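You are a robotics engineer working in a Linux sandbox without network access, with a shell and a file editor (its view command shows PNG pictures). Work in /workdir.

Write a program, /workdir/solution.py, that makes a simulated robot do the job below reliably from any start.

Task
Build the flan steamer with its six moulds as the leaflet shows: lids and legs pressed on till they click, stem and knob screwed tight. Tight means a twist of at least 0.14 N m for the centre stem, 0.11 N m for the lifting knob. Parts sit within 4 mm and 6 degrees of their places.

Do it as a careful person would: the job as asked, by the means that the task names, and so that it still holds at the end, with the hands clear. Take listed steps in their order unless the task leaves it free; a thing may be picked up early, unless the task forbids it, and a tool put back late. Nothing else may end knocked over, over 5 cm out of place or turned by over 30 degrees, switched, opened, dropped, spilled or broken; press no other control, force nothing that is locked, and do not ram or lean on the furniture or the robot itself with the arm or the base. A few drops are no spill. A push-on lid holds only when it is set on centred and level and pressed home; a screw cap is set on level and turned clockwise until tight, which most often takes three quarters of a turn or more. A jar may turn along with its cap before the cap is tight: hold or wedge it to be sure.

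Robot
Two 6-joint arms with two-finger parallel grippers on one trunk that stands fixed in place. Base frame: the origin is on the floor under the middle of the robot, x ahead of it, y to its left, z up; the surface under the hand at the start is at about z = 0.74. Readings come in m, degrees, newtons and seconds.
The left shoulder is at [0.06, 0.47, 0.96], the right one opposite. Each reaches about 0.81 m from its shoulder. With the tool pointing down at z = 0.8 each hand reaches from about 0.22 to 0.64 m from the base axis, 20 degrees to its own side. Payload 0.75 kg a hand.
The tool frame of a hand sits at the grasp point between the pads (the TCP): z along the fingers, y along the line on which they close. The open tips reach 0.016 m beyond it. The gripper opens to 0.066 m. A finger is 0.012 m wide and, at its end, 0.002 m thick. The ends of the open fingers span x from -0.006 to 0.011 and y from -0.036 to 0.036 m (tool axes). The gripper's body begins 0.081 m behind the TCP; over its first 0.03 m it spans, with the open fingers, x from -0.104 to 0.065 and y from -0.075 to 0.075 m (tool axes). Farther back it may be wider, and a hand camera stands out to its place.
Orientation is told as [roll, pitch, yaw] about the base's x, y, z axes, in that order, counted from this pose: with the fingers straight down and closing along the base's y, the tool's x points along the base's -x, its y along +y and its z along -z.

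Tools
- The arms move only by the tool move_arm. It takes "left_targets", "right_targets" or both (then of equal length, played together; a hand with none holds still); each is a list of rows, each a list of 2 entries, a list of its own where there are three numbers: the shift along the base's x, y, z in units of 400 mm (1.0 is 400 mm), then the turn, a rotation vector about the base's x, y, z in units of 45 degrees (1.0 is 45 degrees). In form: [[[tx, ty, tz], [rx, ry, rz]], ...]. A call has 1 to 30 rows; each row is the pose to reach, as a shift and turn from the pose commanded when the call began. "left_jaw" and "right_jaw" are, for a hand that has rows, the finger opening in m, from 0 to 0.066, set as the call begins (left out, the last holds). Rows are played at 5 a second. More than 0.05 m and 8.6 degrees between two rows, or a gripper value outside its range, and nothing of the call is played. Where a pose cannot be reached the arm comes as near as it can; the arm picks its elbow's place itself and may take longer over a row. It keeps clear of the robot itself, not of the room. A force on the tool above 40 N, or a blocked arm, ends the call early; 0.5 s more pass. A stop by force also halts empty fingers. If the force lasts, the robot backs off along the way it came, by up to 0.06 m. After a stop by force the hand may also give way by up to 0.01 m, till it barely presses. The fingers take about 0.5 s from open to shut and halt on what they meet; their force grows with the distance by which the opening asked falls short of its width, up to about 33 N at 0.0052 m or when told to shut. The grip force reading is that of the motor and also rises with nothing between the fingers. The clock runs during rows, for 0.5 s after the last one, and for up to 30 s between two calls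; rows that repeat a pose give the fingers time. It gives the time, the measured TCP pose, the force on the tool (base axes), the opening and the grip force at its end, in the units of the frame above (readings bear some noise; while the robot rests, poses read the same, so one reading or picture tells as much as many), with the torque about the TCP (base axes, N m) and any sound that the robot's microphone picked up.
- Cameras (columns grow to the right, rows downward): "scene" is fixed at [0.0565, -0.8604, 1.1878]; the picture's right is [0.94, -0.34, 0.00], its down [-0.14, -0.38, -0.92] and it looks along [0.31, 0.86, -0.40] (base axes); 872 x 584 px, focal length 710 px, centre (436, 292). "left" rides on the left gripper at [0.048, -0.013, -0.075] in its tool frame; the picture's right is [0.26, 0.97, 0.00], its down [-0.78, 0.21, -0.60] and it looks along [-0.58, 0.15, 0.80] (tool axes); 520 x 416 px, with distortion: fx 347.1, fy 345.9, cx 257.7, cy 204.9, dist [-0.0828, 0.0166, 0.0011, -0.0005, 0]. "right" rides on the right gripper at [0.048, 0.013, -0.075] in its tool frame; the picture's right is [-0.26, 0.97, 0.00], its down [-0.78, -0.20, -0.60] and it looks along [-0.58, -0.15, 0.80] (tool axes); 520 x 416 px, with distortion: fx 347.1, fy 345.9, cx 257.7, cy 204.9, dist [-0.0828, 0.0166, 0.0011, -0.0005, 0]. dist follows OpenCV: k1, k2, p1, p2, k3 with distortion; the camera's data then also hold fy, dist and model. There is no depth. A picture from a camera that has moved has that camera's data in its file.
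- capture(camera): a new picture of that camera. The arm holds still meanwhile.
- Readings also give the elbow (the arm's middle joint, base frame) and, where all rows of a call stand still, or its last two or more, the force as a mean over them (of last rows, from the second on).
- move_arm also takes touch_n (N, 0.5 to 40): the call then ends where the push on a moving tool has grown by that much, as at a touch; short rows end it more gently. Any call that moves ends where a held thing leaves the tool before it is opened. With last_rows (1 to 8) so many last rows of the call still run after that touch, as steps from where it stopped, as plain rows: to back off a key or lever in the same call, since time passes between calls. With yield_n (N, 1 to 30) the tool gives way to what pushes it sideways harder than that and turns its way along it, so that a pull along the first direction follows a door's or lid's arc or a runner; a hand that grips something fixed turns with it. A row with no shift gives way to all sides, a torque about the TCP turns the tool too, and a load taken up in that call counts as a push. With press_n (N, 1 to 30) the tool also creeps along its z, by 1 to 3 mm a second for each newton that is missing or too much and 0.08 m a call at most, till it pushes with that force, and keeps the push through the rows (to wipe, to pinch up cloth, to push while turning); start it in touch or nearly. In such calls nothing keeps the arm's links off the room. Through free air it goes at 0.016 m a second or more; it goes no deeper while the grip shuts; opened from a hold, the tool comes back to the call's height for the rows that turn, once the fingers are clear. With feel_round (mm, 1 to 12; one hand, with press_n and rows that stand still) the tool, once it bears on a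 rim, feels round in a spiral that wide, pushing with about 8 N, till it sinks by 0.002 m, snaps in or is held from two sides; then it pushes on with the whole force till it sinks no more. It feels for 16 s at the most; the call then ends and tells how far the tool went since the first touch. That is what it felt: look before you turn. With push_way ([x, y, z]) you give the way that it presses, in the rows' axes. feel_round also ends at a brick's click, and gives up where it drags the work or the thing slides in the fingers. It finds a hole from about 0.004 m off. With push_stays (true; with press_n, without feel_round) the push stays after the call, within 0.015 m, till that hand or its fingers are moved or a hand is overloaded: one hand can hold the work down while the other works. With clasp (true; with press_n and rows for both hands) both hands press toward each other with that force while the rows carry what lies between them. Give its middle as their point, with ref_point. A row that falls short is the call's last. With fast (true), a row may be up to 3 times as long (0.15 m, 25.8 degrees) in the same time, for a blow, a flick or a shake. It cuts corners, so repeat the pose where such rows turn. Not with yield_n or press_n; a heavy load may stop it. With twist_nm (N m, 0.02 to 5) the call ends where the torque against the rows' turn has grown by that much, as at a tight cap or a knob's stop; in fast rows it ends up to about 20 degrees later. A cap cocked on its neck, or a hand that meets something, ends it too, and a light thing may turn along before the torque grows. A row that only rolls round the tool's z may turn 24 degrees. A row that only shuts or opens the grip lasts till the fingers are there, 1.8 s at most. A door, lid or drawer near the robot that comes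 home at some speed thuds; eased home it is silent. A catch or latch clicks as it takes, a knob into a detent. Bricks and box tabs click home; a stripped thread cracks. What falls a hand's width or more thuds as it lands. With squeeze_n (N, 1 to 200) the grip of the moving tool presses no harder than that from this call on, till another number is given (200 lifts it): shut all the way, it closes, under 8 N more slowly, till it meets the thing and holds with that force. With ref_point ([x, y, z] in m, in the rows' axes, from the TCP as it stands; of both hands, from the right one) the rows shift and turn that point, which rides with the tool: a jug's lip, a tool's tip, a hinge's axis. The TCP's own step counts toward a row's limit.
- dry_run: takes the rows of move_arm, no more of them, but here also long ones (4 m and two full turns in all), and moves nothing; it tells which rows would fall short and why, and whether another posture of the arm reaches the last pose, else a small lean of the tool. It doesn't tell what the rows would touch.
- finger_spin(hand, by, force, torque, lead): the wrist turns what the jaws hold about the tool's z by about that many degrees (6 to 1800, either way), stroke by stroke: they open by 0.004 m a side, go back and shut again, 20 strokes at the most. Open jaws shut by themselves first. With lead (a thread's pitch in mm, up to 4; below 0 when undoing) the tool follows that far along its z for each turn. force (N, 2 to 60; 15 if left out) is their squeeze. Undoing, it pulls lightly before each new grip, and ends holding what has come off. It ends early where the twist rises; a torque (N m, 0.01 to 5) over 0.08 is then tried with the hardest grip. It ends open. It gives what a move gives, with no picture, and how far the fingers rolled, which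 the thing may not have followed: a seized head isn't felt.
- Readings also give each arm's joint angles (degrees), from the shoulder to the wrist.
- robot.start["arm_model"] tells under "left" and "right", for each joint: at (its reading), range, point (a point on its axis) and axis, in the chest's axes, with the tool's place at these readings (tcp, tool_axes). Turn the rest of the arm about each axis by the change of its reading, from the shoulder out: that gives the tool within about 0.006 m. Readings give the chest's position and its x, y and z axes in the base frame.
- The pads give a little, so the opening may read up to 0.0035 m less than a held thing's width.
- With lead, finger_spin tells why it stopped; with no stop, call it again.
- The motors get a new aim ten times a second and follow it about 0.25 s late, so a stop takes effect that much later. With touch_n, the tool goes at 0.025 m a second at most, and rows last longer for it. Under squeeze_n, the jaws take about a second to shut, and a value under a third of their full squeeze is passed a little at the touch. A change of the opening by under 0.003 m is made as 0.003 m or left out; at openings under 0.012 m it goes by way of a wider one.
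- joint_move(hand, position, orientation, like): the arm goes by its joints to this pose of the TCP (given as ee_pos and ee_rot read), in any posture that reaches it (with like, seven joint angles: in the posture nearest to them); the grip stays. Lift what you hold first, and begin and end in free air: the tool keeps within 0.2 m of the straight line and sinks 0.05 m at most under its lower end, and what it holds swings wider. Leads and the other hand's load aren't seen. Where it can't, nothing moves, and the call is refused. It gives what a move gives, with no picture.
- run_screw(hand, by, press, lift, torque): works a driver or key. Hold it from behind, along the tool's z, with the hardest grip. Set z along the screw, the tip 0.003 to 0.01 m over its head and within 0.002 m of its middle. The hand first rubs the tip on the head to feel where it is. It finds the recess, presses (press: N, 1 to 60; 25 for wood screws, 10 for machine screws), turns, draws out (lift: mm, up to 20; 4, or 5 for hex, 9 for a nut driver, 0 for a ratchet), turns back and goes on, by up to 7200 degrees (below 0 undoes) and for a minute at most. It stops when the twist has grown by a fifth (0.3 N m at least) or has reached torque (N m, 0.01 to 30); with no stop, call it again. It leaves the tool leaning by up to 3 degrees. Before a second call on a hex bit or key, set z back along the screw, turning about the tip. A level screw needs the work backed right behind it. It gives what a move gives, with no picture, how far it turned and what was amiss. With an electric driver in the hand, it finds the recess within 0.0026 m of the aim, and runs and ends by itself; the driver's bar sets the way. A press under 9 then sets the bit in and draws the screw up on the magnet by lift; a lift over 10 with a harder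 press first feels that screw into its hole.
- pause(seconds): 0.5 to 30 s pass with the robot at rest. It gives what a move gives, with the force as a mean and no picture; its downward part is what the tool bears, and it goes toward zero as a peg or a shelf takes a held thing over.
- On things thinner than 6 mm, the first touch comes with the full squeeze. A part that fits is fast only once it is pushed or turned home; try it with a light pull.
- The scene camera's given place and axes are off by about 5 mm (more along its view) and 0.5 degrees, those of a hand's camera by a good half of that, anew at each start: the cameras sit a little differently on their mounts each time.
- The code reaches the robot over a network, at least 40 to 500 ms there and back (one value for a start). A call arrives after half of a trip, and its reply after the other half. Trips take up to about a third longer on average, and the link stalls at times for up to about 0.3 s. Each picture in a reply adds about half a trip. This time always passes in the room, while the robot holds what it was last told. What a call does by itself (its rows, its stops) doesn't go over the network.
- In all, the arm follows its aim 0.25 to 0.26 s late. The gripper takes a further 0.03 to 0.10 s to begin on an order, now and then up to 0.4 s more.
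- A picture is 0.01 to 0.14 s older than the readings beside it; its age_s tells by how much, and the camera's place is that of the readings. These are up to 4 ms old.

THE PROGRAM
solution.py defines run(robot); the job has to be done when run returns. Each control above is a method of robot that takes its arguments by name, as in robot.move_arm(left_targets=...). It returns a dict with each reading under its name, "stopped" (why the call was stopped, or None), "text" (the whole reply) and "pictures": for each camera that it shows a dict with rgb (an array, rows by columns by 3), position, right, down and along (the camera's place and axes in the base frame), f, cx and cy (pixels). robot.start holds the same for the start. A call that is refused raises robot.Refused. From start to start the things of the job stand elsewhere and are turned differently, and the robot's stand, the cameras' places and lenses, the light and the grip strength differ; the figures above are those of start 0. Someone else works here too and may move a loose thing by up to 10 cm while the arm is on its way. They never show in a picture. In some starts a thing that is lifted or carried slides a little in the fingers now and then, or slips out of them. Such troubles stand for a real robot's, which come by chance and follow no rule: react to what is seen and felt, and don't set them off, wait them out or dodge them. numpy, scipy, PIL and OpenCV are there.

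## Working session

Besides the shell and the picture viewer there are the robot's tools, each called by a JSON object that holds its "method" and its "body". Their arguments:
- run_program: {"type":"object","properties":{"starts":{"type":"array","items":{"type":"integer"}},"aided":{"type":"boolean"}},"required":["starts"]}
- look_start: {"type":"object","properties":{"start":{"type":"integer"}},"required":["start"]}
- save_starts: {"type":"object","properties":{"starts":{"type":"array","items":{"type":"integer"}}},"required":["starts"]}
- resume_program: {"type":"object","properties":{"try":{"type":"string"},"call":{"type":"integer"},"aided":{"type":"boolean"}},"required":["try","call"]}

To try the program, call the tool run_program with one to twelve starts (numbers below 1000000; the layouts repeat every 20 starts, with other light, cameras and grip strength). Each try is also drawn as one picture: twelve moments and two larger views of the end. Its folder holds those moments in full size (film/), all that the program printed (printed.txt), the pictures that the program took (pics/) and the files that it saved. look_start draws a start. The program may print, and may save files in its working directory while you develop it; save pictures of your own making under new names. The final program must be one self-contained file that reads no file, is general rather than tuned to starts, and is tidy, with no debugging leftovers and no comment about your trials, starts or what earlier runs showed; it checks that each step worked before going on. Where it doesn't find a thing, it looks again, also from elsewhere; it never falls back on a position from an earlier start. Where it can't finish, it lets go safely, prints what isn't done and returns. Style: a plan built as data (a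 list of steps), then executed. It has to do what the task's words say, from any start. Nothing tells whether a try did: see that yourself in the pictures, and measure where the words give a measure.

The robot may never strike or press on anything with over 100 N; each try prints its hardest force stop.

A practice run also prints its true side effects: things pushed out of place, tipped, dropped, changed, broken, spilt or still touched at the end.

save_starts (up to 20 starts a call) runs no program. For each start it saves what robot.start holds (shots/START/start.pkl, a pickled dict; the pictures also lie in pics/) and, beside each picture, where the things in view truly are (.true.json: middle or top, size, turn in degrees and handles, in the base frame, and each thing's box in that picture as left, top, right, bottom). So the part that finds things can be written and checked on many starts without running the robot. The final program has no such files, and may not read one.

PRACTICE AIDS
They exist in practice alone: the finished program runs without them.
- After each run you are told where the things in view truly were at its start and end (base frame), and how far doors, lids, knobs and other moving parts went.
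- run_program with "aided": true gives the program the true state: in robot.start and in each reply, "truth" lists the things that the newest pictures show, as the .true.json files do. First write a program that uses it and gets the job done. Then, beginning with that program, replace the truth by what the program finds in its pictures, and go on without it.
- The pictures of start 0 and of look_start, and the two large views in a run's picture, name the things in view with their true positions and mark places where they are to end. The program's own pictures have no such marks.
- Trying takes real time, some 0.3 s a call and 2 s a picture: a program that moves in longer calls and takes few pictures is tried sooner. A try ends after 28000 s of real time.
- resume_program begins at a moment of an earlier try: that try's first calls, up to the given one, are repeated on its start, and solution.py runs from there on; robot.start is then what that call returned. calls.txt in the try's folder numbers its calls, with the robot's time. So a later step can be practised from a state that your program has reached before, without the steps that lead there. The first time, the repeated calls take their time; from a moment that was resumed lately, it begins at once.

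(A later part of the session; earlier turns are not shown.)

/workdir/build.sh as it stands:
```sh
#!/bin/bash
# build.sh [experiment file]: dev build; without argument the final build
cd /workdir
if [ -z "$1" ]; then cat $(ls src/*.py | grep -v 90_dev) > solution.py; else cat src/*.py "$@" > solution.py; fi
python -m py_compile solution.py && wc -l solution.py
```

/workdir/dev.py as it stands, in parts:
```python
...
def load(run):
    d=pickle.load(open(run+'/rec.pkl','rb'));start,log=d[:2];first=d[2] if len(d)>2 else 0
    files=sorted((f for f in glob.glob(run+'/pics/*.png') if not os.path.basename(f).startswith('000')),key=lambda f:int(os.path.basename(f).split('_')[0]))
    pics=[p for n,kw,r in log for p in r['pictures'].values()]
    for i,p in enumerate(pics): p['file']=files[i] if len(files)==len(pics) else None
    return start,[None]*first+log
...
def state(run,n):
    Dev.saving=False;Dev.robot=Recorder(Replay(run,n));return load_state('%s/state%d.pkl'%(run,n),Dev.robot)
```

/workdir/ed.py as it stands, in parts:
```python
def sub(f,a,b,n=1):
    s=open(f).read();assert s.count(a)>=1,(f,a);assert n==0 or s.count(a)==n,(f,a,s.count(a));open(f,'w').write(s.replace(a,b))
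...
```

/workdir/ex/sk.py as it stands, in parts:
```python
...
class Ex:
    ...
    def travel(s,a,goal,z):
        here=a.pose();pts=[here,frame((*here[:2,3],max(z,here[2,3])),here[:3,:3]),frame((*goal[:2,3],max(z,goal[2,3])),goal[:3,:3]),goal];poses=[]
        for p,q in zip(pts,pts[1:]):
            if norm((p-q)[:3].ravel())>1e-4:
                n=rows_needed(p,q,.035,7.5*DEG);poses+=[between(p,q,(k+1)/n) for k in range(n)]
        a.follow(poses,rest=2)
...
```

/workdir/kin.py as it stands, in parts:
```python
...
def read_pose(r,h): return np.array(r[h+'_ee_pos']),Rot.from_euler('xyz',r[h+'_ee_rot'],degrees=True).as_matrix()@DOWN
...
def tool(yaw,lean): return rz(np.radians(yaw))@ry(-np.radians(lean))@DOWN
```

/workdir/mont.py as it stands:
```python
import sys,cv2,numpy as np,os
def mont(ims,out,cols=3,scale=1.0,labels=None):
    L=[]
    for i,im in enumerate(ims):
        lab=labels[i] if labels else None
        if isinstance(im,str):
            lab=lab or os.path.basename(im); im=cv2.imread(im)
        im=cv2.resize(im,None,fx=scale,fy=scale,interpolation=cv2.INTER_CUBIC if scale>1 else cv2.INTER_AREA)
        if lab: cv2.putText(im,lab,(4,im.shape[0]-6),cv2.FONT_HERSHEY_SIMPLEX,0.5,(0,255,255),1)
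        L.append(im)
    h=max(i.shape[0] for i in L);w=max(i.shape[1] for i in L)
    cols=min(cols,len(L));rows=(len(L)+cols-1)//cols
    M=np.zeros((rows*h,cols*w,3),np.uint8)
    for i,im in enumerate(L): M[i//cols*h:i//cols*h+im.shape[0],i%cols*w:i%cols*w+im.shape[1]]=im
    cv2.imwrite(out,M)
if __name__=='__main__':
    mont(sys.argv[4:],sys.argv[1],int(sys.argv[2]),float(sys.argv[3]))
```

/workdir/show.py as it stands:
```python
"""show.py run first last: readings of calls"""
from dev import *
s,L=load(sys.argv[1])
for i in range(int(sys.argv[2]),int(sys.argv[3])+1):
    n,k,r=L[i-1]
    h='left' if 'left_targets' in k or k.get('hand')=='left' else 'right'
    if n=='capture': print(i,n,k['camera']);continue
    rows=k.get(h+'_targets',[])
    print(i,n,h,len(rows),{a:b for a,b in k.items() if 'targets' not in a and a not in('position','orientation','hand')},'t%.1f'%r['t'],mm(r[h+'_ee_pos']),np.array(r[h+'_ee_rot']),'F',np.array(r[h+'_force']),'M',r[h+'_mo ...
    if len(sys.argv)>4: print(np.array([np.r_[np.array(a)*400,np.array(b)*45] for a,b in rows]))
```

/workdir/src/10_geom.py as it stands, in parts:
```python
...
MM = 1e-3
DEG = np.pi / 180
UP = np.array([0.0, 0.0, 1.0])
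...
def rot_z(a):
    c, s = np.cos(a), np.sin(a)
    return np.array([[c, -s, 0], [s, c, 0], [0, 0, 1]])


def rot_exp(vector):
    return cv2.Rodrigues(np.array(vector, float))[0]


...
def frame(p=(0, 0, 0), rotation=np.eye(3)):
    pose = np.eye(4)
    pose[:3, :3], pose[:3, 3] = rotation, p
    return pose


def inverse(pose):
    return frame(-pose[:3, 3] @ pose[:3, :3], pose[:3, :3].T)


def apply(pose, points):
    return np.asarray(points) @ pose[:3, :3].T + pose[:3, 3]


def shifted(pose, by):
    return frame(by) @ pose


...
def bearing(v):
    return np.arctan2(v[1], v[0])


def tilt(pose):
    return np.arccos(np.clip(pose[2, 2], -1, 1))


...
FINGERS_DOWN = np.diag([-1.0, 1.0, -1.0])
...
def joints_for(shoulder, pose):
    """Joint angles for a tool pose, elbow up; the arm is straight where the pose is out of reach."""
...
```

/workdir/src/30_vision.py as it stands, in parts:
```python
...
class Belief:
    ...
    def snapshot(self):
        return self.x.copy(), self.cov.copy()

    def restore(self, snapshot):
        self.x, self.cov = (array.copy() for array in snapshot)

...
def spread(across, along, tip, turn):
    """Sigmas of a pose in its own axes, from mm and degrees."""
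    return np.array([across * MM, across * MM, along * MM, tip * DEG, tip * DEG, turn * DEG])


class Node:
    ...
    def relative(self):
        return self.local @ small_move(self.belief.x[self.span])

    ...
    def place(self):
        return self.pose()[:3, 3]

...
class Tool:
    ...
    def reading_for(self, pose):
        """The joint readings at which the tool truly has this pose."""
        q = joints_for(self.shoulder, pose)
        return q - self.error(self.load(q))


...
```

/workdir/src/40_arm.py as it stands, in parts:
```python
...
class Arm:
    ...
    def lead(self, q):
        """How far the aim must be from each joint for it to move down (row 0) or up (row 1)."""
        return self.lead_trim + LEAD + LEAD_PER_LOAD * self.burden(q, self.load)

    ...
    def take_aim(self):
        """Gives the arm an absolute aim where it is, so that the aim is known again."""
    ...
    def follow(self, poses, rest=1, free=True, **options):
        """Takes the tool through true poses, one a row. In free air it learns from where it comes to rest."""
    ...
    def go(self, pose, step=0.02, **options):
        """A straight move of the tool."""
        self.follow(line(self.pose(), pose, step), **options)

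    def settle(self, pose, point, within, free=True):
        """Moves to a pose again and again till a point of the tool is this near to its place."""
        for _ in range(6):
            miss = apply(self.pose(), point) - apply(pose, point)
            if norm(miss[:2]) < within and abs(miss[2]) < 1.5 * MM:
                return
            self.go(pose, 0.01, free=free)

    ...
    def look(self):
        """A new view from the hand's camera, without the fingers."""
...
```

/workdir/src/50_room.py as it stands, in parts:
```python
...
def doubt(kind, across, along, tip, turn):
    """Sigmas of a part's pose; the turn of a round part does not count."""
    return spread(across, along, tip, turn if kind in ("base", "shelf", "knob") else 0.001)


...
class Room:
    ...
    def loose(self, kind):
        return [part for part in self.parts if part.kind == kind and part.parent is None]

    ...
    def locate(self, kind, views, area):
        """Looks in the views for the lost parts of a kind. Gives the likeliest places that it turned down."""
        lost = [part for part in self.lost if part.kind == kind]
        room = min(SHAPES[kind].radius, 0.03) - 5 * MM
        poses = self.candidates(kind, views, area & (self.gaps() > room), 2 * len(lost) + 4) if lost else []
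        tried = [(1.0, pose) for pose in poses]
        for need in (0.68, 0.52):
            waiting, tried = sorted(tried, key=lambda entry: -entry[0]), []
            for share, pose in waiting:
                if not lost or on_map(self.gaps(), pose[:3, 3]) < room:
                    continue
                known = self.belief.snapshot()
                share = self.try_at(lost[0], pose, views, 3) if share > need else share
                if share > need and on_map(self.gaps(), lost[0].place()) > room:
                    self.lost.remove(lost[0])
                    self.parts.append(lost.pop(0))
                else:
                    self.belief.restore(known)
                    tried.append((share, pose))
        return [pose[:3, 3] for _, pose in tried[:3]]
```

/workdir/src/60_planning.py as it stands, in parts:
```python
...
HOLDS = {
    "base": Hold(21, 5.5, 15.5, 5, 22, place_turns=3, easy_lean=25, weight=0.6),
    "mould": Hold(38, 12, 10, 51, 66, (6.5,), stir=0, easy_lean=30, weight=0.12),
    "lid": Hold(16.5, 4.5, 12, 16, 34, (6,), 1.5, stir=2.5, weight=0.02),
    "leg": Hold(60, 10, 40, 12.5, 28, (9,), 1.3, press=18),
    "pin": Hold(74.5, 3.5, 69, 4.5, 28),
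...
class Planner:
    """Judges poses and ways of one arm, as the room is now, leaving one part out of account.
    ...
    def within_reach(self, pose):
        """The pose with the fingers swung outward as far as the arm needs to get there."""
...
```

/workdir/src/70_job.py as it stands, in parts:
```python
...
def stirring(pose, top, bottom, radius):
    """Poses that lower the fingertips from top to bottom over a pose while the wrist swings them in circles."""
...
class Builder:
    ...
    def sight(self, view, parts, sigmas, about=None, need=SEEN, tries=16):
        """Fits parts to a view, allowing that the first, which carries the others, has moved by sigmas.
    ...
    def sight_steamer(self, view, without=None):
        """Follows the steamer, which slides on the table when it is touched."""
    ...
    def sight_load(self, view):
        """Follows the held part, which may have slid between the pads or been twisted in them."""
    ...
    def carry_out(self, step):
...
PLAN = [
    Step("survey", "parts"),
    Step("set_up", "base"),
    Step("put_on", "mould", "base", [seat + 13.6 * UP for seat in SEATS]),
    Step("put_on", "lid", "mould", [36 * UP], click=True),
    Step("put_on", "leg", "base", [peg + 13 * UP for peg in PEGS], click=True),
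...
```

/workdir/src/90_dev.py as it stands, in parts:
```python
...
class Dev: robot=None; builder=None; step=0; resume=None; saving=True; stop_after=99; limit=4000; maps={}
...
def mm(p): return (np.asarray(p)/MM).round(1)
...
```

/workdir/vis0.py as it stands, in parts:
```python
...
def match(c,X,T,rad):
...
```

```bash
cd /workdir; cat ed.py; cat ex/r.py; sed -n 150,351p src/30_vision.py
```

```text
def sub(f,a,b,n=1):
    s=open(f).read();assert s.count(a)>=1,(f,a);assert n==0 or s.count(a)==n,(f,a,s.count(a));open(f,'w').write(s.replace(a,b))
G,S,V,F,A,R,P,J,D=['/workdir/src/'+n+'.py' for n in '10_geom 20_shapes 30_vision 35_finding 40_arm 50_room 60_planning 70_job 90_dev'.split()]
Dev.resume='/workdir/runs/029_start27/state231.pkl'; Dev.stop_after=4

    def relative(self):
        return self.local @ small_move(self.belief.x[self.span])

    def pose(self):
        return self.parent.pose() @ self.relative() if self.parent else self.relative()

    def place(self):
        return self.pose()[:3, 3]

    def jacobian(self):
        j = self.parent.jacobian() if self.parent else np.zeros((6, len(self.belief.x)))
        j[:, self.span] = twists(self.pose())
        return j

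    def put(self, parent, local, sigmas):
        self.parent, self.local = parent, local
        self.belief.fade(self.span, 0.0, sigmas)

    def loosen(self, sigmas, about=None):
        """Adds doubt along and about the node's own axes, or those of another frame."""
        mix = np.eye(6) if about is None else twists(inverse(self.pose()) @ about)
        self.belief.cov[self.span, self.span] += mix * np.square(sigmas) @ mix.T


class Part(Node):
    def __init__(self, belief, kind, pose, sigmas):
        super().__init__(belief, None, pose, sigmas)
        self.kind, self.shape = kind, SHAPES[kind]

    def rides_on(self, node):
        return self is node or isinstance(self.parent, Part) and self.parent.rides_on(node)


class Tool:
    """An arm's true tool frame: the read joints plus fixed offsets, flex under weight, and play."""

    OFFSET = DEG * np.array([1.0, 1.2, 1.8, 3.0, 2.5, 3.0])
    FLEX = DEG * np.array([0.01, 0.8, 1.0, 4.0, 5.0, 0.01])
    PLAY = DEG * np.array([0.05, 0.06, 0.08, 0.15, 0.15, 0.15])

    def __init__(self, belief, shoulder):
        self.belief, self.shoulder = belief, shoulder
        self.offset, self.flex, self.play = (belief.add(s) for s in (self.OFFSET, self.FLEX, self.PLAY))
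        self.q = None

    def load(self, q, weight=0):
        """Gravity's torque on the joints, in kg m."""
        pose, axes, points = forward(self.shoulder, q)
        masses = [(0.5, points[2], 2), (0.8, points[3], 3), (0.9, apply(pose, (-0.01, 0, -0.1)), 6), (weight, pose[:3, 3], 3)]
        return sum(mass * (axes * cross(at - points, -UP)).sum(1) * (np.arange(6) < joints)
                   for mass, at, joints in masses)

    def read(self, pose):
        q = joints_for(self.shoulder, pose)
        if self.q is not None:
            self.belief.fade(self.play, np.exp(-np.abs(q - self.q).max() / (15 * DEG)), self.PLAY)
        self.q, self.torque = q, self.load(q)

    def error(self, torque):
        x = self.belief.x
        return x[self.offset] + x[self.flex] * torque + x[self.play]

    def pose(self):
        return forward(self.shoulder, self.q + self.error(self.torque))[0]

    def jacobian(self):
        _, axes, points = forward(self.shoulder, self.q + self.error(self.torque))
        j = np.zeros((6, len(self.belief.x)))
        j[:, self.offset] = j[:, self.play] = np.c_[np.cross(points, axes), axes].T
        j[:, self.flex] = j[:, self.play] * self.torque
        return j

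    def reading_for(self, pose):
        """The joint readings at which the tool truly has this pose."""
        q = joints_for(self.shoulder, pose)
        return q - self.error(self.load(q))


# ---------------------------------------------------------------- fitting edges

def outline(view, part, others=(), pixels=3.0, pose=None):
    """The part's edges that the view can see: points and tangents in its frame, and weights."""
    pose = part.pose() if pose is None else pose
    eye = view.camera.place()
    middle = apply(pose, (0, 0, part.shape.height / 2))
    step = pixels * norm(eye - middle) / view.focal[0]
    points, tangents, weights = part.shape.edges(apply(inverse(pose), eye), step)
    world = apply(pose, points)
    seen = np.flatnonzero(view.shows(world))
    for thing in [part] + [other for other in others if other is not part]:
        into = inverse(pose if thing is part else thing.pose())
        local, local_eye = apply(into, world[seen]), apply(into, eye)
        size = np.hypot(thing.shape.radius, thing.shape.height / 2)
        ray = local_eye - local
        near = norm(np.cross(ray, local - (0, 0, thing.shape.height / 2))) < size * norm(ray)
        if near.any():
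            seen = np.delete(seen, np.flatnonzero(near)[thing.shape.hides(local[near], local_eye)])
    return points[seen], tangents[seen], weights[seen]


def balanced(weights, normals):
    """Weights that sum to one and keep long straight edges from outvoting the rest."""
    alike = normals @ normals.T
    for _ in range(4):
        alike *= alike
    weights = weights / np.sqrt(alike @ weights + 1e-3)
    return weights / weights.sum()


def edge_rows(view, node, points, tangents):
    """Pixels and normals of a node's edge points, and how each pixel moves with the state."""
    pose, camera = node.pose(), view.camera.pose()
    world = apply(pose, points)
    uv, normals = view.project_edges(world, tangents @ pose[:3, :3].T, camera)
    slope = ((view.project(world + 1e-5 * np.eye(3)[:, None], camera) - uv) * normals).sum(2).T / 1e-5
    return uv, normals, np.c_[slope, np.cross(world, slope)] @ (node.jacobian() - view.camera.jacobian())


def refine(view, outlines, prior, reaches=(3, 2, 2, 1.5, 1.5)):
    """Moves the state till the outlines lie on edges. Gives each node's share of matched edge,
    the covariance this takes off, and how surprising the new state is."""
    belief = view.camera.belief
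    for reach in reaches:
        rows, shares = [], {}
        for node, (points, tangents, weights) in outlines.items():
            uv, normals, jacobian = edge_rows(view, node, points, tangents)
            offset, sure = view.nearest_edges(uv, normals, reach)
            trust = weights * sure * min(1.0, 120 / weights.sum())
            rows.append((jacobian, -offset, trust / (1 + (2.5 * offset / reach) ** 2)))
            shares[node] = balanced(weights, normals) @ ((sure > 0) & (np.abs(offset) < 0.9))
        belief.x, gain, surprise = belief.solve(prior, *(np.concatenate(column) for column in zip(*rows)))
    return shares, gain, surprise


def best_shift(view, uv, normals, weights, reach, blur):
    """The shift of an outline in the picture, within reach, that puts most of it on edges."""
    steps = np.arange(-int(reach / blur), int(reach / blur) + 1) * blur
    shifts = np.stack(np.meshgrid(steps, steps), -1).reshape(-1, 2)
    scores = view.agreement(uv + shifts[:, None], normals, blur) @ weights / weights.sum()
    return scores.max(), shifts[scores.argmax()]


def search(view, outlines, prior, tries):
    """Tries states drawn from the belief, each slid to where it matches best; gives the best few."""
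    belief = view.camera.belief
    thin = max(1, sum(len(o[0]) for o in outlines.values()) // 130)
    rows = [(*edge_rows(view, node, o[0][::thin], o[1][::thin]), o[2][::thin]) for node, o in outlines.items()]
    uv, normals, jacobian, weights = (np.concatenate(column) for column in zip(*rows))
    used = np.flatnonzero(np.abs(jacobian).sum(0))
    values, vectors = np.linalg.eigh(belief.cov[np.ix_(used, used)])
    root = vectors * np.sqrt(np.maximum(values, 0))
    doubt = norm(jacobian[:, used] @ root).max()
    blur = 1.0 if doubt < 6 else 2.0
    dice = np.random.default_rng(0)
    found = []
    for k in range(tries if doubt > 1.5 else 1):
        draw = root @ dice.normal(size=len(used)) * (k > 0)
        slide = np.linalg.lstsq(normals, jacobian[:, used] @ draw, rcond=None)[0]
        moved = uv + normals * (jacobian[:, used] @ draw - normals @ slide)[:, None]
        score, shift = best_shift(view, moved, normals, weights, np.clip(3 * doubt, 2, 60), blur)
        found.append((score, ((moved + shift - uv) * normals).sum(1)))
    found.sort(key=lambda entry: -entry[0])
    return [belief.solve(prior, jacobian, -offsets, weights)[0] for _, offsets in found[:4]]


def fit(view, parts, others=(), need=0.55, tries=16):
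    """Fits parts that hang together to a view; see fit_outlines."""
    def outlines():
        seen = {part: outline(view, part, others) for part in parts}
        return {part: o for part, o in seen.items() if o[2].sum() > 8}

    return fit_outlines(view, outlines, need, tries)


def fit_outlines(view, outlines, need, tries):
    """Changes the belief only if the outlines match the view well enough.
    Gives the share of them that matched, or None if too little of them is in view."""
    belief = view.camera.belief
    prior = belief.x.copy()

    def total(seen, shares):
        return np.average([shares[p] for p in seen], weights=[seen[p][2].sum() for p in seen])

    seen = outlines()
    if sum(o[2].sum() for o in seen.values()) < 15:
        return None
    results = []
    for belief.x in search(view, seen, prior, tries):
        shares, _, surprise = refine(view, seen, prior, (4, 3, 2, 1.5))
        results.append((total(seen, shares) - 0.003 * surprise, belief.x))
    belief.x = max(results, key=lambda entry: entry[0])[1]
    seen = outlines() or seen
    shares, gain, surprise = refine(view, seen, prior, (2, 1.5, 1.5))
    share = total(seen, shares) - 0.003 * max(0, surprise - 20)
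    if share < need:
        belief.x = prior
    else:
        belief.cov = belief.cov - (gain + gain.T) / 2
    return share
```

```bash
cd /workdir; cat > sl2.py <<'E'
import glob,re,collections,numpy as np,sys
B=collections.defaultdict(dict)
for f in sorted(glob.glob('runs/029_*/log.txt')+glob.glob('runs/031_*/log.txt')):
    last=None
    for l in open(f):
        m=re.match(r'\s*(\d+)\s+\d+s\s+sight (\w+) 1 s(\S+) (\S+)',l)
        if not m: last=None if 'sight' not in l else last; continue
        n,k,s,v=m.groups();v=0 if v=='None' else float(v)
        if s=='0.1': last=(f[5:16],n,k);B[k][last]=v
        elif last and last[1:]==(n,k): B[k][last]=max(v,B[k][last])
for k,d in B.items():
    a=np.array(list(d.values()));print(k,len(a),np.percentile(a,[0,1,5,25,50]).round(2),collections.Counter(x[0] for x,v in d.items() if v<.5))
E
python sl2.py
```

```text
base 25 [0.38 0.39 0.46 0.7  0.74] Counter({'029_start38': 1, '031_start38': 1})
mould 378 [0.7  0.73 0.78 0.81 0.84] Counter()
lid 382 [0.58 0.6  0.65 0.71 0.74] Counter()
leg 244 [0.24 0.27 0.52 0.64 0.7 ] Counter({'029_start35': 3, '029_start39': 3, '029_start27': 1, '029_start28': 1, '029_start31': 1, '031_start26': 1, '031_start43': 1})
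shelf 63 [0.63 0.67 0.71 0.76 0.79] Counter()
stem 342 [0.18 0.21 0.31 0.6  0.65] Counter({'031_start58': 27})
knob 246 [0.48 0.56 0.58 0.68 0.74] Counter({'031_start58': 1})
```

```bash
cd /workdir; R=runs/031_start26; awk '/===== put_on stem/{f=1} /===== tighten stem/{f=0} f' $R/log.txt | cut -c1-90 | head -42; awk '/===== put_on stem/{f=1} /===== tighten stem/{f=0} f' $R/log.txt | grep "sight base" | awk '{printf "%s ",$1}'
```

```text
 351  709s ===== put_on stem cpu 207
 351  709s take stem right [ 468.  -367.3  744. ] yaw 15 lean -0
 354  717s    sight stem 1 s3.0 0.85 [ 469.1 -368.   743.8]
 356  720s    sight stem 1 s0.7 0.77 [ 469.1 -368.1  743.8]
 357  722s   settled [ 0.5 -0.5 -0. ] q [15 21 98 -1 58 -4]
 358  723s   closed 22.4
 359  725s  insert [357.3 -20.8 753. ] yaw 15 lean 0
 361  730s    sight stem 1 s0.1 0.67 [  4.2   1.  128.6]
 361  730s    sight base 11 s2.0 0.70 [356.8 -20.7 738.5]
 363  733s    sight stem 1 s0.1 0.68 [  4.4   1.  128.6]
 363  733s    sight base 11 s2.0 0.75 [356.4 -20.5 738.6]
 363  733s   settled [ 0.2 -0.3  0.7] q [ 57  41  44  -2  93 -24]
 365  741s    sight stem 1 s0.1 0.63 [  4.4   0.9 128.6]
 365  741s    sight base 11 s2.0 0.74 [356.2 -20.8 738.4]
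 367  743s    sight stem 1 s0.1 0.67 [  4.4   0.8 128.5]
 367  743s    sight base 11 s2.0 0.74 [356.  -20.7 738.5]
 372  751s   settled [0.4 0.1 0.3] q [ 58  41  44  -2  93 -24]
 374  758s    sight stem 1 s0.1 0.70 [  4.3   0.7 128.5]
 374  758s    sight base 11 s2.0 0.76 [356.1 -20.9 738.4]
 376  760s    sight stem 1 s0.1 0.55 [  4.4   0.6 128.5]
 376  760s    sight stem 1 s3.0 0.66 [  4.3   0.7 128.5]
 376  760s    sight stem 1 s2.5 0.66 [  4.3   0.7 128.5]
 376  760s    sight base 11 s2.0 0.73 [355.9 -20.9 738.4]
 377  770s   settled [ 0.6  0.1 -0.8] q [ 57  41  45  -2  92 -24]
 379  776s    sight stem 1 s0.1 0.64 [  4.5   0.5 128.5]
 379  776s    sight base 11 s2.0 0.74 [355.7 -21.  738.4]
 381  779s    sight stem 1 s0.1 0.69 [  4.5   0.4 128.4]
 381  779s    sight base 11 s2.0 0.73 [355.9 -20.9 738.3]
 383  783s   settled [-0.5 -0.4 -0.3] q [ 58  42  43  -2  94 -24]
 385  790s    sight stem 1 s0.1 0.58 [  4.6   0.3 128.4]
 385  790s    sight base 11 s2.0 0.73 [356.1 -21.  738.3]
 387  792s    sight stem 1 s0.1 0.56 [  4.7   0.2 128.4]
 387  792s    sight stem 1 s3.0 0.65 [  4.6   0.3 128.4]
 387  792s    sight stem 1 s2.5 0.66 [  4.6   0.3 128.4]
 387  792s    sight base 11 s2.0 0.74 [356.  -21.  738.4]
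 389  803s   settled [ 0.6 -0.2  0.2] q [ 57  41  44  -2  93 -24]
 391  809s    sight stem 1 s0.1 0.67 [  4.7   0.3 128.4]
 391  809s    sight base 11 s2.0 0.74 [356.  -21.2 738.4]
 393  812s    sight stem 1 s0.1 0.68 [  4.7   0.3 128.4]
 393  812s    sight base 11 s2.0 0.74 [356.  -20.9 738.3]
 396  817s   settled [0.2 0.  0.4] q [ 58  41  44  -2  92 -23]
 398  824s    sight stem 1 s0.1 0.61 [  4.8   0.4 128.4]
361 363 365 367 374 376 379 381 385 387 391 393 398 401 403 409 411 416 418 422 424 429 431 438 440 444 460 462 467 469 474 476 479 484 
```

```bash
cd /workdir; R=runs/031_start26; python show.py $R 362 398 | grep " 2[89] {" | cut -c1-150; python show.py $R 462 480 | grep -v capture | cut -c1-150; python - <<'E'
from dev import *
s,L=load('runs/031_start26')
ims=[]
for n in (363,365,374,379,385,469):
    im=cv2.imread('runs/031_start26/v%04d.jpg'%n)
    ims.append(cv2.resize(im[240:416,170:370],None,fx=2.5,fy=2.5,interpolation=cv2.INTER_CUBIC))
cv2.imwrite('tmp/m.png',np.vstack([np.hstack(ims[:3]),np.hstack(ims[3:])]))
E
```

```text
364 move_arm right 29 {} t740.8 [358.4  -9.9 968.8] [-2.6 -1.4 81.5] F [ 7.  10.7  2.5] M [-0.19, 0.07, 0.01] w22.4 q [ 58  41  46  -2  92 -24]
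373 move_arm right 29 {} t757.9 [358.6  -9.1 970.5] [-2.7 -1.8 81.5] F [ 7.4 10.1  3.1] M [-0.23, 0.08, 0.01] w22.4 q [ 58  41  45  -2  91 -24]
378 move_arm right 28 {} t776.5 [358.9 -12.  969.8] [-2.5 -1.8 81.5] F [ 5.9 10.4  3. ] M [-0.14, 0.15, 0.02] w22.4 q [ 58  40  47  -2  91 -24]
384 move_arm right 29 {} t789.5 [359.1  -8.9 968.6] [-2.3 -1.6 81. ] F [5.2 9.8 0.3] M [-0.2, 0.05, -0.03] w22.4 q [ 58  41  45  -2  92 -24]
390 move_arm right 29 {} t809.4 [359.9 -10.6 969. ] [-2.1 -1.7 81.4] F [4.5 6.9 0.3] M [-0.1, 0.11, -0.02] w22.4 q [ 57  41  46  -1  91 -24]
397 move_arm right 29 {} t823.8 [358.6 -10.4 968.5] [-2.3 -1.7 81.3] F [6.7 9.9 1.2] M [-0.18, 0.1, -0.03] w22.4 q [ 58  40  46  -2  91 -24]
463 move_arm right 2 {} t971.3 [358.5 -11.7 972.2] [-2.1 -1.6 66.1] F [ 8.4 13.1  1.3] M [-0.16, 0.03, 0.0] w22.4 q [58 41 44 -2 93 -9]
464 move_arm right 3 {} t972.7 [359.5  -9.8 971.3] [-2.  -2.1 66.1] F [ -7.3 -11.3  -4.6] M [0.12, -0.16, -0.01] w22.4 q [58 41 44 -2 92 -9]
465 move_arm right 3 {} t974.1 [359.2 -11.1 970.5] [-2.1 -1.5 66.1] F [-3.5 -5.2 -2.7] M [0.19, -0.02, 0.0] w22.4 q [58 41 44 -2 93 -9]
466 move_arm right 29 {} t980.7 [358.5 -12.  966.4] [-2.1 -2.1 66.5] F [6.9 9.6 1.5] M [-0.24, 0.1, 0.0] w22.4 q [58 40 47 -2 90 -9]
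468 move_arm right 3 {} t983.3 [358.8 -11.6 971.4] [-2.3 -2.  66. ] F [-2.7 -4.8 -0.9] M [0.04, 0.01, 0.01] w22.4 q [58 41 45 -2 92 -8]
470 move_arm right 3 {} t985.9 [358.4 -10.6 970.3] [-2.1 -1.9 66.4] F [ -6.6 -12.   -3.8] M [0.1, -0.15, -0.03] w22.4 q [58 41 45 -2 92 -9]
471 move_arm right 3 {} t987.3 [359.2 -10.7 970. ] [-2.3 -1.9 66.1] F [-2.9 -4.2 -1.5] M [0.05, 0.04, 0.01] w22.4 q [58 41 45 -2 92 -9]
472 move_arm right 3 {} t988.6 [359.5 -11.4 969.9] [-2.2 -1.8 66.1] F [ -6.4 -10.1  -4.1] M [0.11, -0.12, 0.02] w22.4 q [58 41 45 -2 92 -9]
473 move_arm right 29 {} t995.3 [358.5 -11.7 963.8] [-2.1 -1.6 66.2] F [ 7.2 11.5  1. ] M [-0.17, 0.03, -0.02] w22.4 q [58 41 47 -2 91 -9]
475 move_arm right 10 {} t999.2 [359. -12. 892.] [-2.  -1.2 66.5] F [0.8 2.3 2.9] M [-0.14, 0.1, 0.01] w22.4 q [58 42 58 -2 79 -9]
477 move_arm right 3 {} t1001.8 [359.8 -11.3 894.3] [-2.  -1.3 66.2] F [-4.2 -6.7 -1.1] M [-0.14, 0.05, 0.04] w22.4 q [58 42 57 -2 79 -8]
478 move_arm right 29 {} t1008.5 [358.6 -12.6 881.2] [-1.9 -0.8 66.4] F [1.6 1.2 7.9] M [-0.17, 0.39, 0.04] w22.4 q [58 43 58 -2 78 -9]
480 move_arm right 4 {} t1011.2 [358.3 -12.8 881.4] [-2.  -1.4 66.1] F [ 6.6  9.3 -0.1] M [-0.22, 0.33, -0.02] w22.4 q [58 42 59 -2 77 -8]
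```

View /workdir/tmp/m.png

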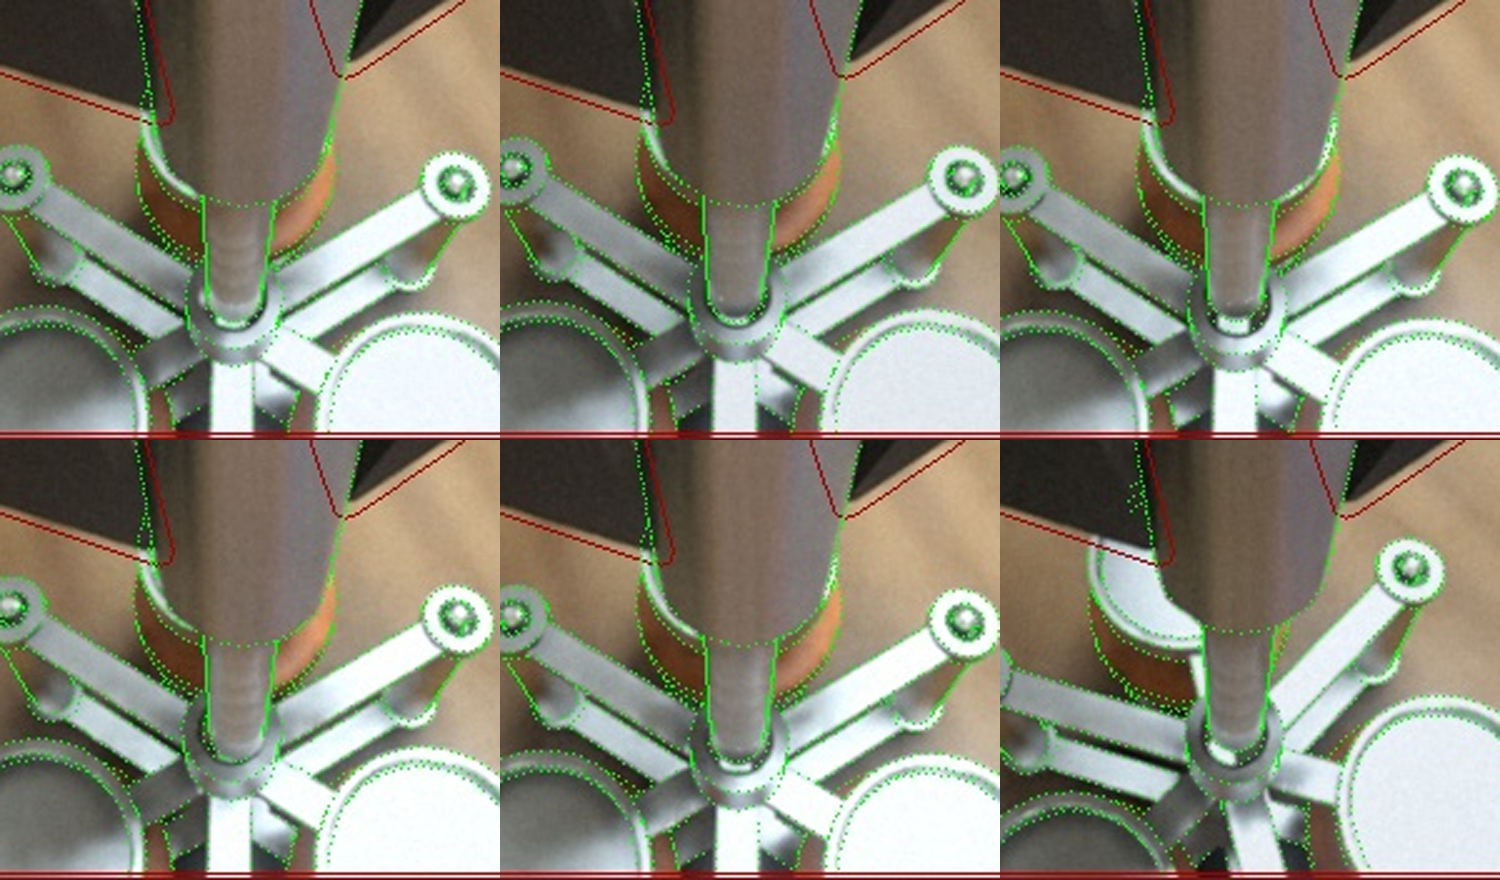

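```bash
cd /workdir; cat dr.py; cat > lg.py <<'E'
"""lg.py run hand a b: joint lag (aim - q) per call"""
from dev import *
run,hand,a,b=sys.argv[1],sys.argv[2],int(sys.argv[3]),int(sys.argv[4])
s,L=load('runs/'+run)
sh=np.array(s['arm_model'][hand]['point'][1])+s['chest position']
aim=read_pose(s,hand);q0=None
np.set_printoptions(precision=2,floatmode='fixed',sign=' ')
for i,e in enumerate(L[:b]):
    if e is None: continue
    n,k,r=e
    if n=='joint_move' and k['hand']==hand: aim=frame(k['position'],Rotation.from_euler('xyz',k['orientation'],degrees=True).as_matrix()@FINGERS_DOWN)
    elif hand+'_targets' in k:
        t,w=k[hand+'_targets'][-1];aim=frame(aim[:3,3]+.4*np.array(t),rot_exp(np.array(w)*45*DEG)@aim[:3,:3])
    else: continue
    q=joints_for(sh,read_pose(r,hand))
    if i+1>=a: print(i+1,len(k.get(hand+'_targets',[])),'dq',((q-q0)/DEG)[[0,1,2,4]],'lag',((joints_for(sh,aim)-q)/DEG)[:5],'z %.1f Fz %.1f'%(r[hand+'_ee_pos'][2]/MM,r[hand+'_force'][2]))
    q0=q
E
python lg.py 031_start26 right 360 398; python - <<'E'
from dev import *
b=state('runs/031_start26',351);a=b.arms[0];a.load=b.room.loose('stem')[0]
np.set_printoptions(precision=2)
print(a.lead(np.array([58,41,45,-2,92,-24])*DEG)/DEG,a.lead_trim/DEG)
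E
```

```text
"""lag of the joints behind the aim, over time"""
from dev import *
np.set_printoptions(precision=2,suppress=True,linewidth=200)
def lags(run):
    s,L=load(run);out=[]
    aim={h:read_pose(s,h) for h in SIDE};sh={h:np.array(s['arm_model'][h]['point'][1])+s['chest position'] for h in SIDE}
    for i,e in enumerate(L):
        n,k,r=e
        if n=='joint_move':
            h=k['hand'];aim[h]=frame(k['position'],Rotation.from_euler('xyz',k['orientation'],degrees=True).as_matrix()@FINGERS_DOWN);out.append((i+1,h,None,None,None,None));continue
        if n!='move_arm': continue
        h='left' if 'left_targets' in k else 'right';a,b=k[h+'_targets'][-1]
        aim[h]=frame(aim[h][:3,3]+np.array(a)*.4,rot_exp(np.array(b)*45*DEG)@aim[h][:3,:3])
        if r['stopped']: continue
        q=joints_for(sh[h],read_pose(r,h));out.append((i+1,h,(joints_for(sh[h],aim[h])-q)/DEG,q/DEG,aim[h],r))
    return out
if __name__=='__main__':
  for run in sys.argv[1:]:
    o=lags(run);print(run,'resets',[(i,h[0]) for i,h,l,*_ in o if l is None])
    for h in ('right',):
        R=[(i,l) for i,hh,l,*_ in o if hh==h and l is not None]
        for j in range(0,len(R),45):
            c=np.array([l for i,l in R[j:j+45]]);print(' ',h[0],R[j][0],'mean',c.mean(0),'sd',c.std(0))
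360 20 dq [ 42.69  23.08 -58.09  34.67] lag [ 0.11 -0.24 -1.34  0.12  0.80] z 992.6 Fz -0.9
362 5 dq [ 0.10 -1.50  6.25 -4.65] lag [ 0.18 -2.38 -1.13 -0.18  0.60] z 974.3 Fz 3.1
364 29 dq [ 0.23 -0.10  1.24 -1.13] lag [ 0.01 -2.52 -0.01  0.25 -0.41] z 968.8 Fz 2.5
366 3 dq [-0.23  0.45 -1.70  1.33] lag [-0.05 -0.19 -1.46  0.07  0.71] z 973.4 Fz -4.4
368 3 dq [ 0.22  0.14  0.08  0.21] lag [ 0.04 -0.94 -0.45  0.13  0.38] z 971.7 Fz 1.5
369 3 dq [-0.02 -0.00 -0.09  0.09] lag [-0.22 -0.31 -1.26  0.15  0.29] z 972.2 Fz -4.0
370 2 dq [-0.15  0.37 -0.82  0.22] lag [-0.09 -0.66 -0.51  0.09 -0.06] z 973.0 Fz -4.7
371 3 dq [ 0.01 -0.28  0.53 -0.43] lag [ 0.18 -3.01 -0.09  0.08  0.01] z 972.9 Fz 1.5
372 3 dq [ 0.00 -0.16  0.17 -0.01] lag [ 0.20 -2.22 -1.07 -0.13  0.45] z 973.5 Fz -2.8
373 29 dq [ 0.17 -0.69  1.84 -1.64] lag [ 0.05 -2.40  0.06  0.17 -0.22] z 970.5 Fz 3.1
375 3 dq [-0.18  0.89 -2.41  2.22] lag [-0.09 -0.52 -0.76  0.06  0.11] z 974.5 Fz -4.7
377 3 dq [-0.05 -0.69  1.70 -1.13] lag [-0.04 -3.07 -0.06  0.11 -0.03] z 972.2 Fz 2.9
378 28 dq [-0.03 -0.87  2.03 -1.68] lag [-0.01 -2.40 -0.02  0.05 -0.21] z 969.8 Fz 3.0
380 3 dq [ 0.06  1.21 -2.93  2.31] lag [ 0.20 -0.28 -1.32 -0.03  0.44] z 973.6 Fz -3.9
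382 3 dq [ 0.17  0.48 -0.73  0.17] lag [ 0.09 -0.05 -1.65  0.03  0.69] z 972.9 Fz -3.7
383 3 dq [-0.04  0.39 -0.64  0.42] lag [-0.15 -0.35 -1.08  0.12  0.34] z 972.5 Fz -4.9
384 29 dq [-0.05 -0.90  2.38 -1.89] lag [-0.02 -2.38 -0.29  0.06 -0.23] z 968.6 Fz 0.3
386 3 dq [-0.10 -0.07 -1.19  1.36] lag [-0.13 -2.05 -1.25  0.18  0.39] z 975.5 Fz -5.6
388 3 dq [-0.13  0.73 -0.41  0.16] lag [-0.17 -0.69  0.12  0.11 -0.35] z 970.7 Fz 0.1
389 3 dq [-0.03 -0.46  0.37 -0.39] lag [-0.15 -2.87 -0.20  0.19 -0.05] z 973.2 Fz 2.6
390 29 dq [-0.00 -0.54  1.78 -1.35] lag [-0.08 -2.51  0.08 -0.05 -0.53] z 969.0 Fz 0.3
392 3 dq [ 0.05 -0.02 -0.78  0.76] lag [ 0.23  0.13 -2.15 -0.22  1.20] z 973.3 Fz -4.7
394 3 dq [ 0.08  0.12 -0.29  0.18] lag [ 0.32 -0.16 -1.36 -0.23  0.67] z 973.7 Fz -2.5
395 3 dq [ 0.21  0.47 -0.69  0.64] lag [ 0.18 -0.53 -0.74  0.03  0.11] z 972.8 Fz -3.8
396 3 dq [ 0.07 -0.41  0.64 -0.53] lag [ 0.03 -2.72 -0.41  0.29  0.11] z 973.4 Fz 1.6
397 29 dq [-0.22 -0.43  1.71 -1.44] lag [-0.00 -2.43 -0.08  0.15 -0.27] z 968.5 Fz 1.2
[[-0.18 -2.95 -0.88 -0.11 -0.04 -0.28]
 [ 0.2  -0.36 -0.11  0.17  0.23  0.25]] [[-0.05  0.06 -0.03  0.01  0.18 -0.1 ]
 [ 0.07  0.08 -0.12  0.05  0.03  0.07]]
```

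```bash
cd /workdir
python - <<'E'
from ed import *
sub(A,'''    def settle(self, pose, point, within, free=True):
''','''    def sparing_shoulder(self, pose, point, most):
        """The pose, tilted about a point of the tool so that the shoulder, whose friction is the worst, can stay still.
        If a tilt of most will not do, the pose itself."""
        axis, pivot = rot_z(bearing(pose[:3, 3] - self.shoulder))[:, 1], frame(apply(pose, point))

        def tilted(angle):
            return pivot @ frame(rotation=rot_exp(angle * axis)) @ inverse(pivot) @ pose

        angles = np.linspace(-most, most, 9)
        shoulders = [self.tool.reading_for(tilted(angle))[1] for angle in angles]
        return tilted(np.interp(self.tool.q[1], shoulders, angles, left=0, right=0))

    def settle(self, pose, point, within, free=True):
''')
sub(J,'''        known = self.belief.snapshot()
        best = self.sight(view, [part], spread(0.1, 0.1, 0.1, 0.05), need=0.5) or 0
        for sigmas, about, least in (((3 * MM, 0.3 * MM, 4 * MM, 0.3 * DEG, 6 * DEG, 0), pads, 0.5),
                                     (doubt(part.kind, 2.5, 4, 4, 8), None, 0.63)):
            if best < 0.57:
                fitted, need = self.belief.snapshot(), max(least, best + 0.12)
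                self.belief.restore(known)
                if (share := self.sight(view, [part], sigmas, about, need, 150) or 0) >= need:
                    best = share
                else:
                    self.belief.restore(fitted)
''','''        known, held, hold = self.belief.snapshot(), part.local, HOLDS[part.kind]
        best = self.sight(view, [part], spread(0.1, 0.1, 0.1, 0.05), need=0.5) or 0
        slide = (3 * MM, 0.3 * MM, 4 * MM, 0.3 * DEG, 6 * DEG, 0)
        guesses = [(0, slide, pads, 0.5), (0, doubt(part.kind, 2.5, 4, 4, 8), None, 0.63)]
        guesses += [(sunk, slide, pads, 0.55) for sunk in np.arange(8, part.shape.height / MM - hold.height + hold.depth - 8, 8)]
        for sunk, sigmas, about, least in guesses:
            if best < (0.5 if sunk else 0.57):
                fitted, need = (self.belief.snapshot(), part.local), max(least, best + 0.12)
                self.belief.restore(known)
                part.local = held @ frame(-sunk * MM * UP)
                if (share := self.sight(view, [part], sigmas, about, need, 150) or 0) >= need:
                    best = share
                else:
                    self.belief.restore(fitted[0])
                    part.local = fitted[1]
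''')
E
grep -n "def snapshot" -A8 src/30_vision.py
cat > k9.py <<'E'
from dev import *
b=state('runs/031_start58',338)
try: b.carry_out(PLAN[Dev.step])
except KeyboardInterrupt as e: print(e)
E
python k9.py | head -30 | cut -c1-100
cat > ex/e21.py <<'E'
Dev.resume='/workdir/runs/031_start26/state351.pkl'; Dev.stop_after=6
def _exp(b,slot):
    arm,part=b.arm,b.arm.load; planner=Planner(b.room,arm,part,lenient=True); R=open('res.txt','w')
    def goal(h,n=np.zeros(3)):
        pose=shifted(slot.pose(),h*MM*UP)@inverse(part.relative()); return shifted(pose,n)
    b.travel(planner.within_reach(goal(112))); arm.take_aim()
    v=arm.look(); b.sight_load(v); b.sight_steamer(v)
    tip=part.relative()[:3,3]; rad=rot_z(bearing(slot.place()-arm.shoulder)); rng=np.random.default_rng(1)
    def miss(p): return mm(rad.T@(apply(arm.pose(),tip)-apply(p,tip)))
    for k in range(24):
        mode=k%2
        arm.go(goal(118),0.01,free=False); arm.go(goal(109),0.008,free=False)
        p=goal(108,rng.normal(size=3)*(1,1,0)*MM); M=[]
        for i in range(4):
            if mode: arm.follow([arm.sparing_shoulder(p,tip,0.8*DEG)],free=False)
            else: arm.go(p,0.01)
            M.append(miss(p))
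        poses=stirring(shifted(p,-108*MM*UP),105,99,1)
        if mode: poses=[arm.sparing_shoulder(q,tip,1.5*DEG) for q in poses]
        arm.follow(poses,rest=2,free=False)
        print(mode,*M,'stir',miss(poses[-1]),'tilt %.1f'%(tilt(part.pose())/DEG),file=R,flush=True)
    raise KeyboardInterrupt
Builder.insert=_exp
Builder.stand_back=lambda b:None
E
./build.sh ex/e21.py
```

```text
122:    def snapshot(self):
123-        return self.x.copy(), self.cov.copy()
124-
125-    def restore(self, snapshot):
126-        self.x, self.cov = (array.copy() for array in snapshot)
127-
128-    def solve(self, prior, jacobian, residual, weight):
129-        """Best state for measurements linearised at the present one, and the covariance it takes off."""
130-        used = np.flatnonzero(np.abs(jacobian).sum(0))
 338    0s ===== put_on stem cpu 1
 338    0s take stem right [ 531.1 -308.9  743.9] yaw 15 lean 20
 341  694s    sight stem 1 s3.0 0.85 [ 531.2 -308.9  743.8]
 343  697s    sight stem 1 s0.7 0.83 [ 531.3 -309.1  743.8]
 346  702s   settled [ 0.2 -0.   1.3] q [18 23 97  0 43  6]
 347  704s   closed 22.4
 348  705s  insert [404.9  42.  754.4] yaw 15 lean 20
 350  710s    sight stem 1 s0.1 0.13 [ 46.5  -0.2 122.7]
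 350  710s    sight stem 1 s3.0 0.09 [ 46.5  -0.2 122.7]
 350  710s    sight stem 1 s2.5 0.23 [ 46.5  -0.2 122.7]
 350  710s    sight stem 1 s3.0 0.17 [ 49.2  -0.2 130.2]
 350  710s    sight stem 1 s3.0 0.19 [ 52.   -0.2 137.8]
 350  710s    sight stem 1 s3.0 0.60 [ 48.1  -7.4 149.6]
 350  710s    sight base 11 s2.0 0.86 [404.2  41.4 740.1]
put_on stem: the stem has turned too far in the fingers
put_on stem: the stem cannot be put there as it is held
replay parts at 351
1945 solution.py
```

{"method": "resume_program", "body": {"try": "031_start26", "call": 351, "aided": true}}

```text
start 26: the program ran to its end; ended at 1092 s after 179 calls; force stops 0; side effects: flan stem is still touched; picture: runs/032_start26/film.png
truly, at the start (base frame, m): steamer base middle [0.536, 0.0, 0.753], turned -102.0 degrees; pudding mould middle [0.753, 0.394, 0.761], turned -83.0 degrees; pudding mould middle [0.567, 0.353, 0.765], turned -8.0 degrees; pudding mould middle [0.683, 0.305, 0.761], turned 76.0 degrees; pudding mould middle [0.449, 0.276, 0.765], turned 80.0 degrees; pudding mould middle [0.464, 0.475, 0.761], turned -110.0 degrees; pudding mould middle [0.49, 0.178, 0.765], turned -76.0 degrees; steamer shelf middle [0.539, -0.205, 0.756], turned -90.0 degrees; mould lid middle [0.373, 0.387, 0.755], turned -90.0 degrees; mould lid middle [0.373, 0.295, 0.755], turned -90.0 degrees; mould lid middle [0.373, 0.203, 0.755], turned -90.0 degrees; mould lid middle [0.373, -0.163, 0.755], turned -90.0 degrees; mould lid middle [0.373, -0.255, 0.755], turned -90.0 degrees; mould lid middle [0.351, -0.361, 0.755], turned 127.0 degrees; shelf leg middle [0.595, -0.323, 0.782], turned -90.0 degrees; shelf leg middle [0.56, -0.367, 0.782], turned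 -90.0 degrees
truly, at the end (base frame, m): steamer base middle [0.361, -0.021, 0.753], turned -87.0 degrees; pudding mould middle [0.753, 0.394, 0.761], turned -83.0 degrees; pudding mould middle [0.567, 0.353, 0.765], turned -8.0 degrees; pudding mould middle [0.683, 0.305, 0.761], turned 76.0 degrees; pudding mould middle [0.385, 0.025, 0.774], turned 41.0 degrees; pudding mould middle [0.39, -0.064, 0.774], turned -175.0 degrees; pudding mould middle [0.309, -0.023, 0.774], turned -110.0 degrees; steamer shelf middle [0.361, -0.021, 0.833], turned -87.0 degrees; mould lid middle [0.385, 0.025, 0.8], turned -133.0 degrees; mould lid middle [0.39, -0.064, 0.8], turned -118.0 degrees; mould lid middle [0.373, 0.203, 0.755], turned -90.0 degrees; mould lid middle [0.373, -0.163, 0.755], turned -90.0 degrees; mould lid middle [0.373, -0.255, 0.755], turned -90.0 degrees; mould lid middle [0.309, -0.023, 0.8], turned 114.0 degrees; shelf leg middle [0.33, -0.081, 0.792], turned -58.0 degrees; shelf leg middle [0.324, 0.036, 0.792], turned -27.0 degrees
Traceback (most recent call last):
KeyboardInterrupt
```

```bash
cd /workdir; cat > rs.py <<'E'
import re,sys,numpy as np
np.set_printoptions(precision=1,suppress=True,linewidth=170)
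A=np.array([[float(x) for x in re.findall(r'-?\d+\.?\d*',l)] for l in open('runs/%s/res.txt'%sys.argv[1])])
for m in np.unique(A[:,0]):
    B=A[A[:,0]==m][:,1:];print('mode',m,len(B));print(' mean',B.mean(0));print(' sd  ',B.std(0))
E
python rs.py 032_start26; grep "^1" runs/032_start26/res.txt
```

```text
mode 0.0 12
 mean [-0.2  0.  -0.5  0.1 -0.2  0.6  0.   0.  -0.8  0.2  0.   0.9  0.8  0.3  4.2  0.2]
 sd   [1.  0.6 1.4 0.7 0.4 1.8 0.7 0.4 1.3 0.8 0.6 1.8 0.4 0.8 2.  0.1]
mode 1.0 12
 mean [-1.2  0.2 -1.5  0.6 -0.1  1.5  0.2 -0.1 -0.7  0.3 -0.1  0.9 -0.2 -0.   0.2  0.4]
 sd   [0.9 0.5 1.5 1.3 0.5 3.5 0.8 0.6 3.  0.8 0.6 1.3 0.5 0.9 2.4 0.3]
1 [-0.4  0.8 -1.2] [ 1.  -0.   4.1] [1.1 0.3 3.4] [-0.6  0.4  0.6] stir [ 0.3  0.6 -0.1] tilt 0.2
1 [-0.3  0.6 -1.5] [-0.2 -0.8  0.2] [ 0.1 -0.6 -0.4] [ 1.  -0.1  2.3] stir [-0.3 -0.2 -1.3] tilt 0.2
1 [-1.5  0.5 -2.4] [1.  0.2 5.8] [-0.   0.  -4.4] [1.1 0.5 3.5] stir [ 0.8 -1.7  3.9] tilt 0.1
1 [-0.6 -0.6  1.7] [-1.1 -1.  -5.6] [ 0.8 -0.8  5.3] [-0.1 -0.3 -1. ] stir [-0.4  0.2  3.9] tilt 0.4
1 [-1.3 -0.2 -2.7] [ 0.2 -0.3  0.3] [ 0.1 -0.4  0.4] [-0.2 -0.4  0.4] stir [-0.3 -0.6  0.6] tilt 0.2
1 [-1.   0.3 -3.3] [ 0.8 -0.3  1.6] [ 0.6 -0.5 -0.2] [ 0.3 -0.3  1.5] stir [0.1 0.7 1. ] tilt 0.2
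1 [-3.4  1.1 -1.2] [2.7 0.8 5. ] [1.1 0.9 0.3] [0.5 1.2 0. ] stir [-0.1  0.9 -1.5] tilt 0.9
1 [ 0.  -0.2 -0.8] [ 0.4  0.4 -0.6] [ 0.5  0.2 -0.5] [0.1 0.4 1.8] stir [ 0.3 -0.6 -0.4] tilt 0.0
1 [-1.6  0.3 -0.9] [3.4 0.7 6. ] [ 1.2  0.7 -1.2] [ 2.2 -0.3  0.5] stir [-1.3  1.2 -4.2] tilt 0.7
1 [-2.5 -0.1 -3. ] [-0.1 -0.6  1.7] [-1.  -0.2 -5.2] [-0.  -0.6  1.9] stir [-0.7 -0.4 -2.3] tilt 0.6
1 [-0.8 -0.2  0.9] [-0.7 -0.1 -4.2] [-1.2 -0.9 -1.7] [-1.  -0.8 -1.1] stir [-0.3  0.9 -0.5] tilt 0.7
1 [-1.3 -0.3 -3.3] [-0.3 -0.1  3.1] [-0.8  0.5 -4.7] [ 0.8 -0.9  0.8] stir [-0.3 -1.3  3. ] tilt 0.1
```

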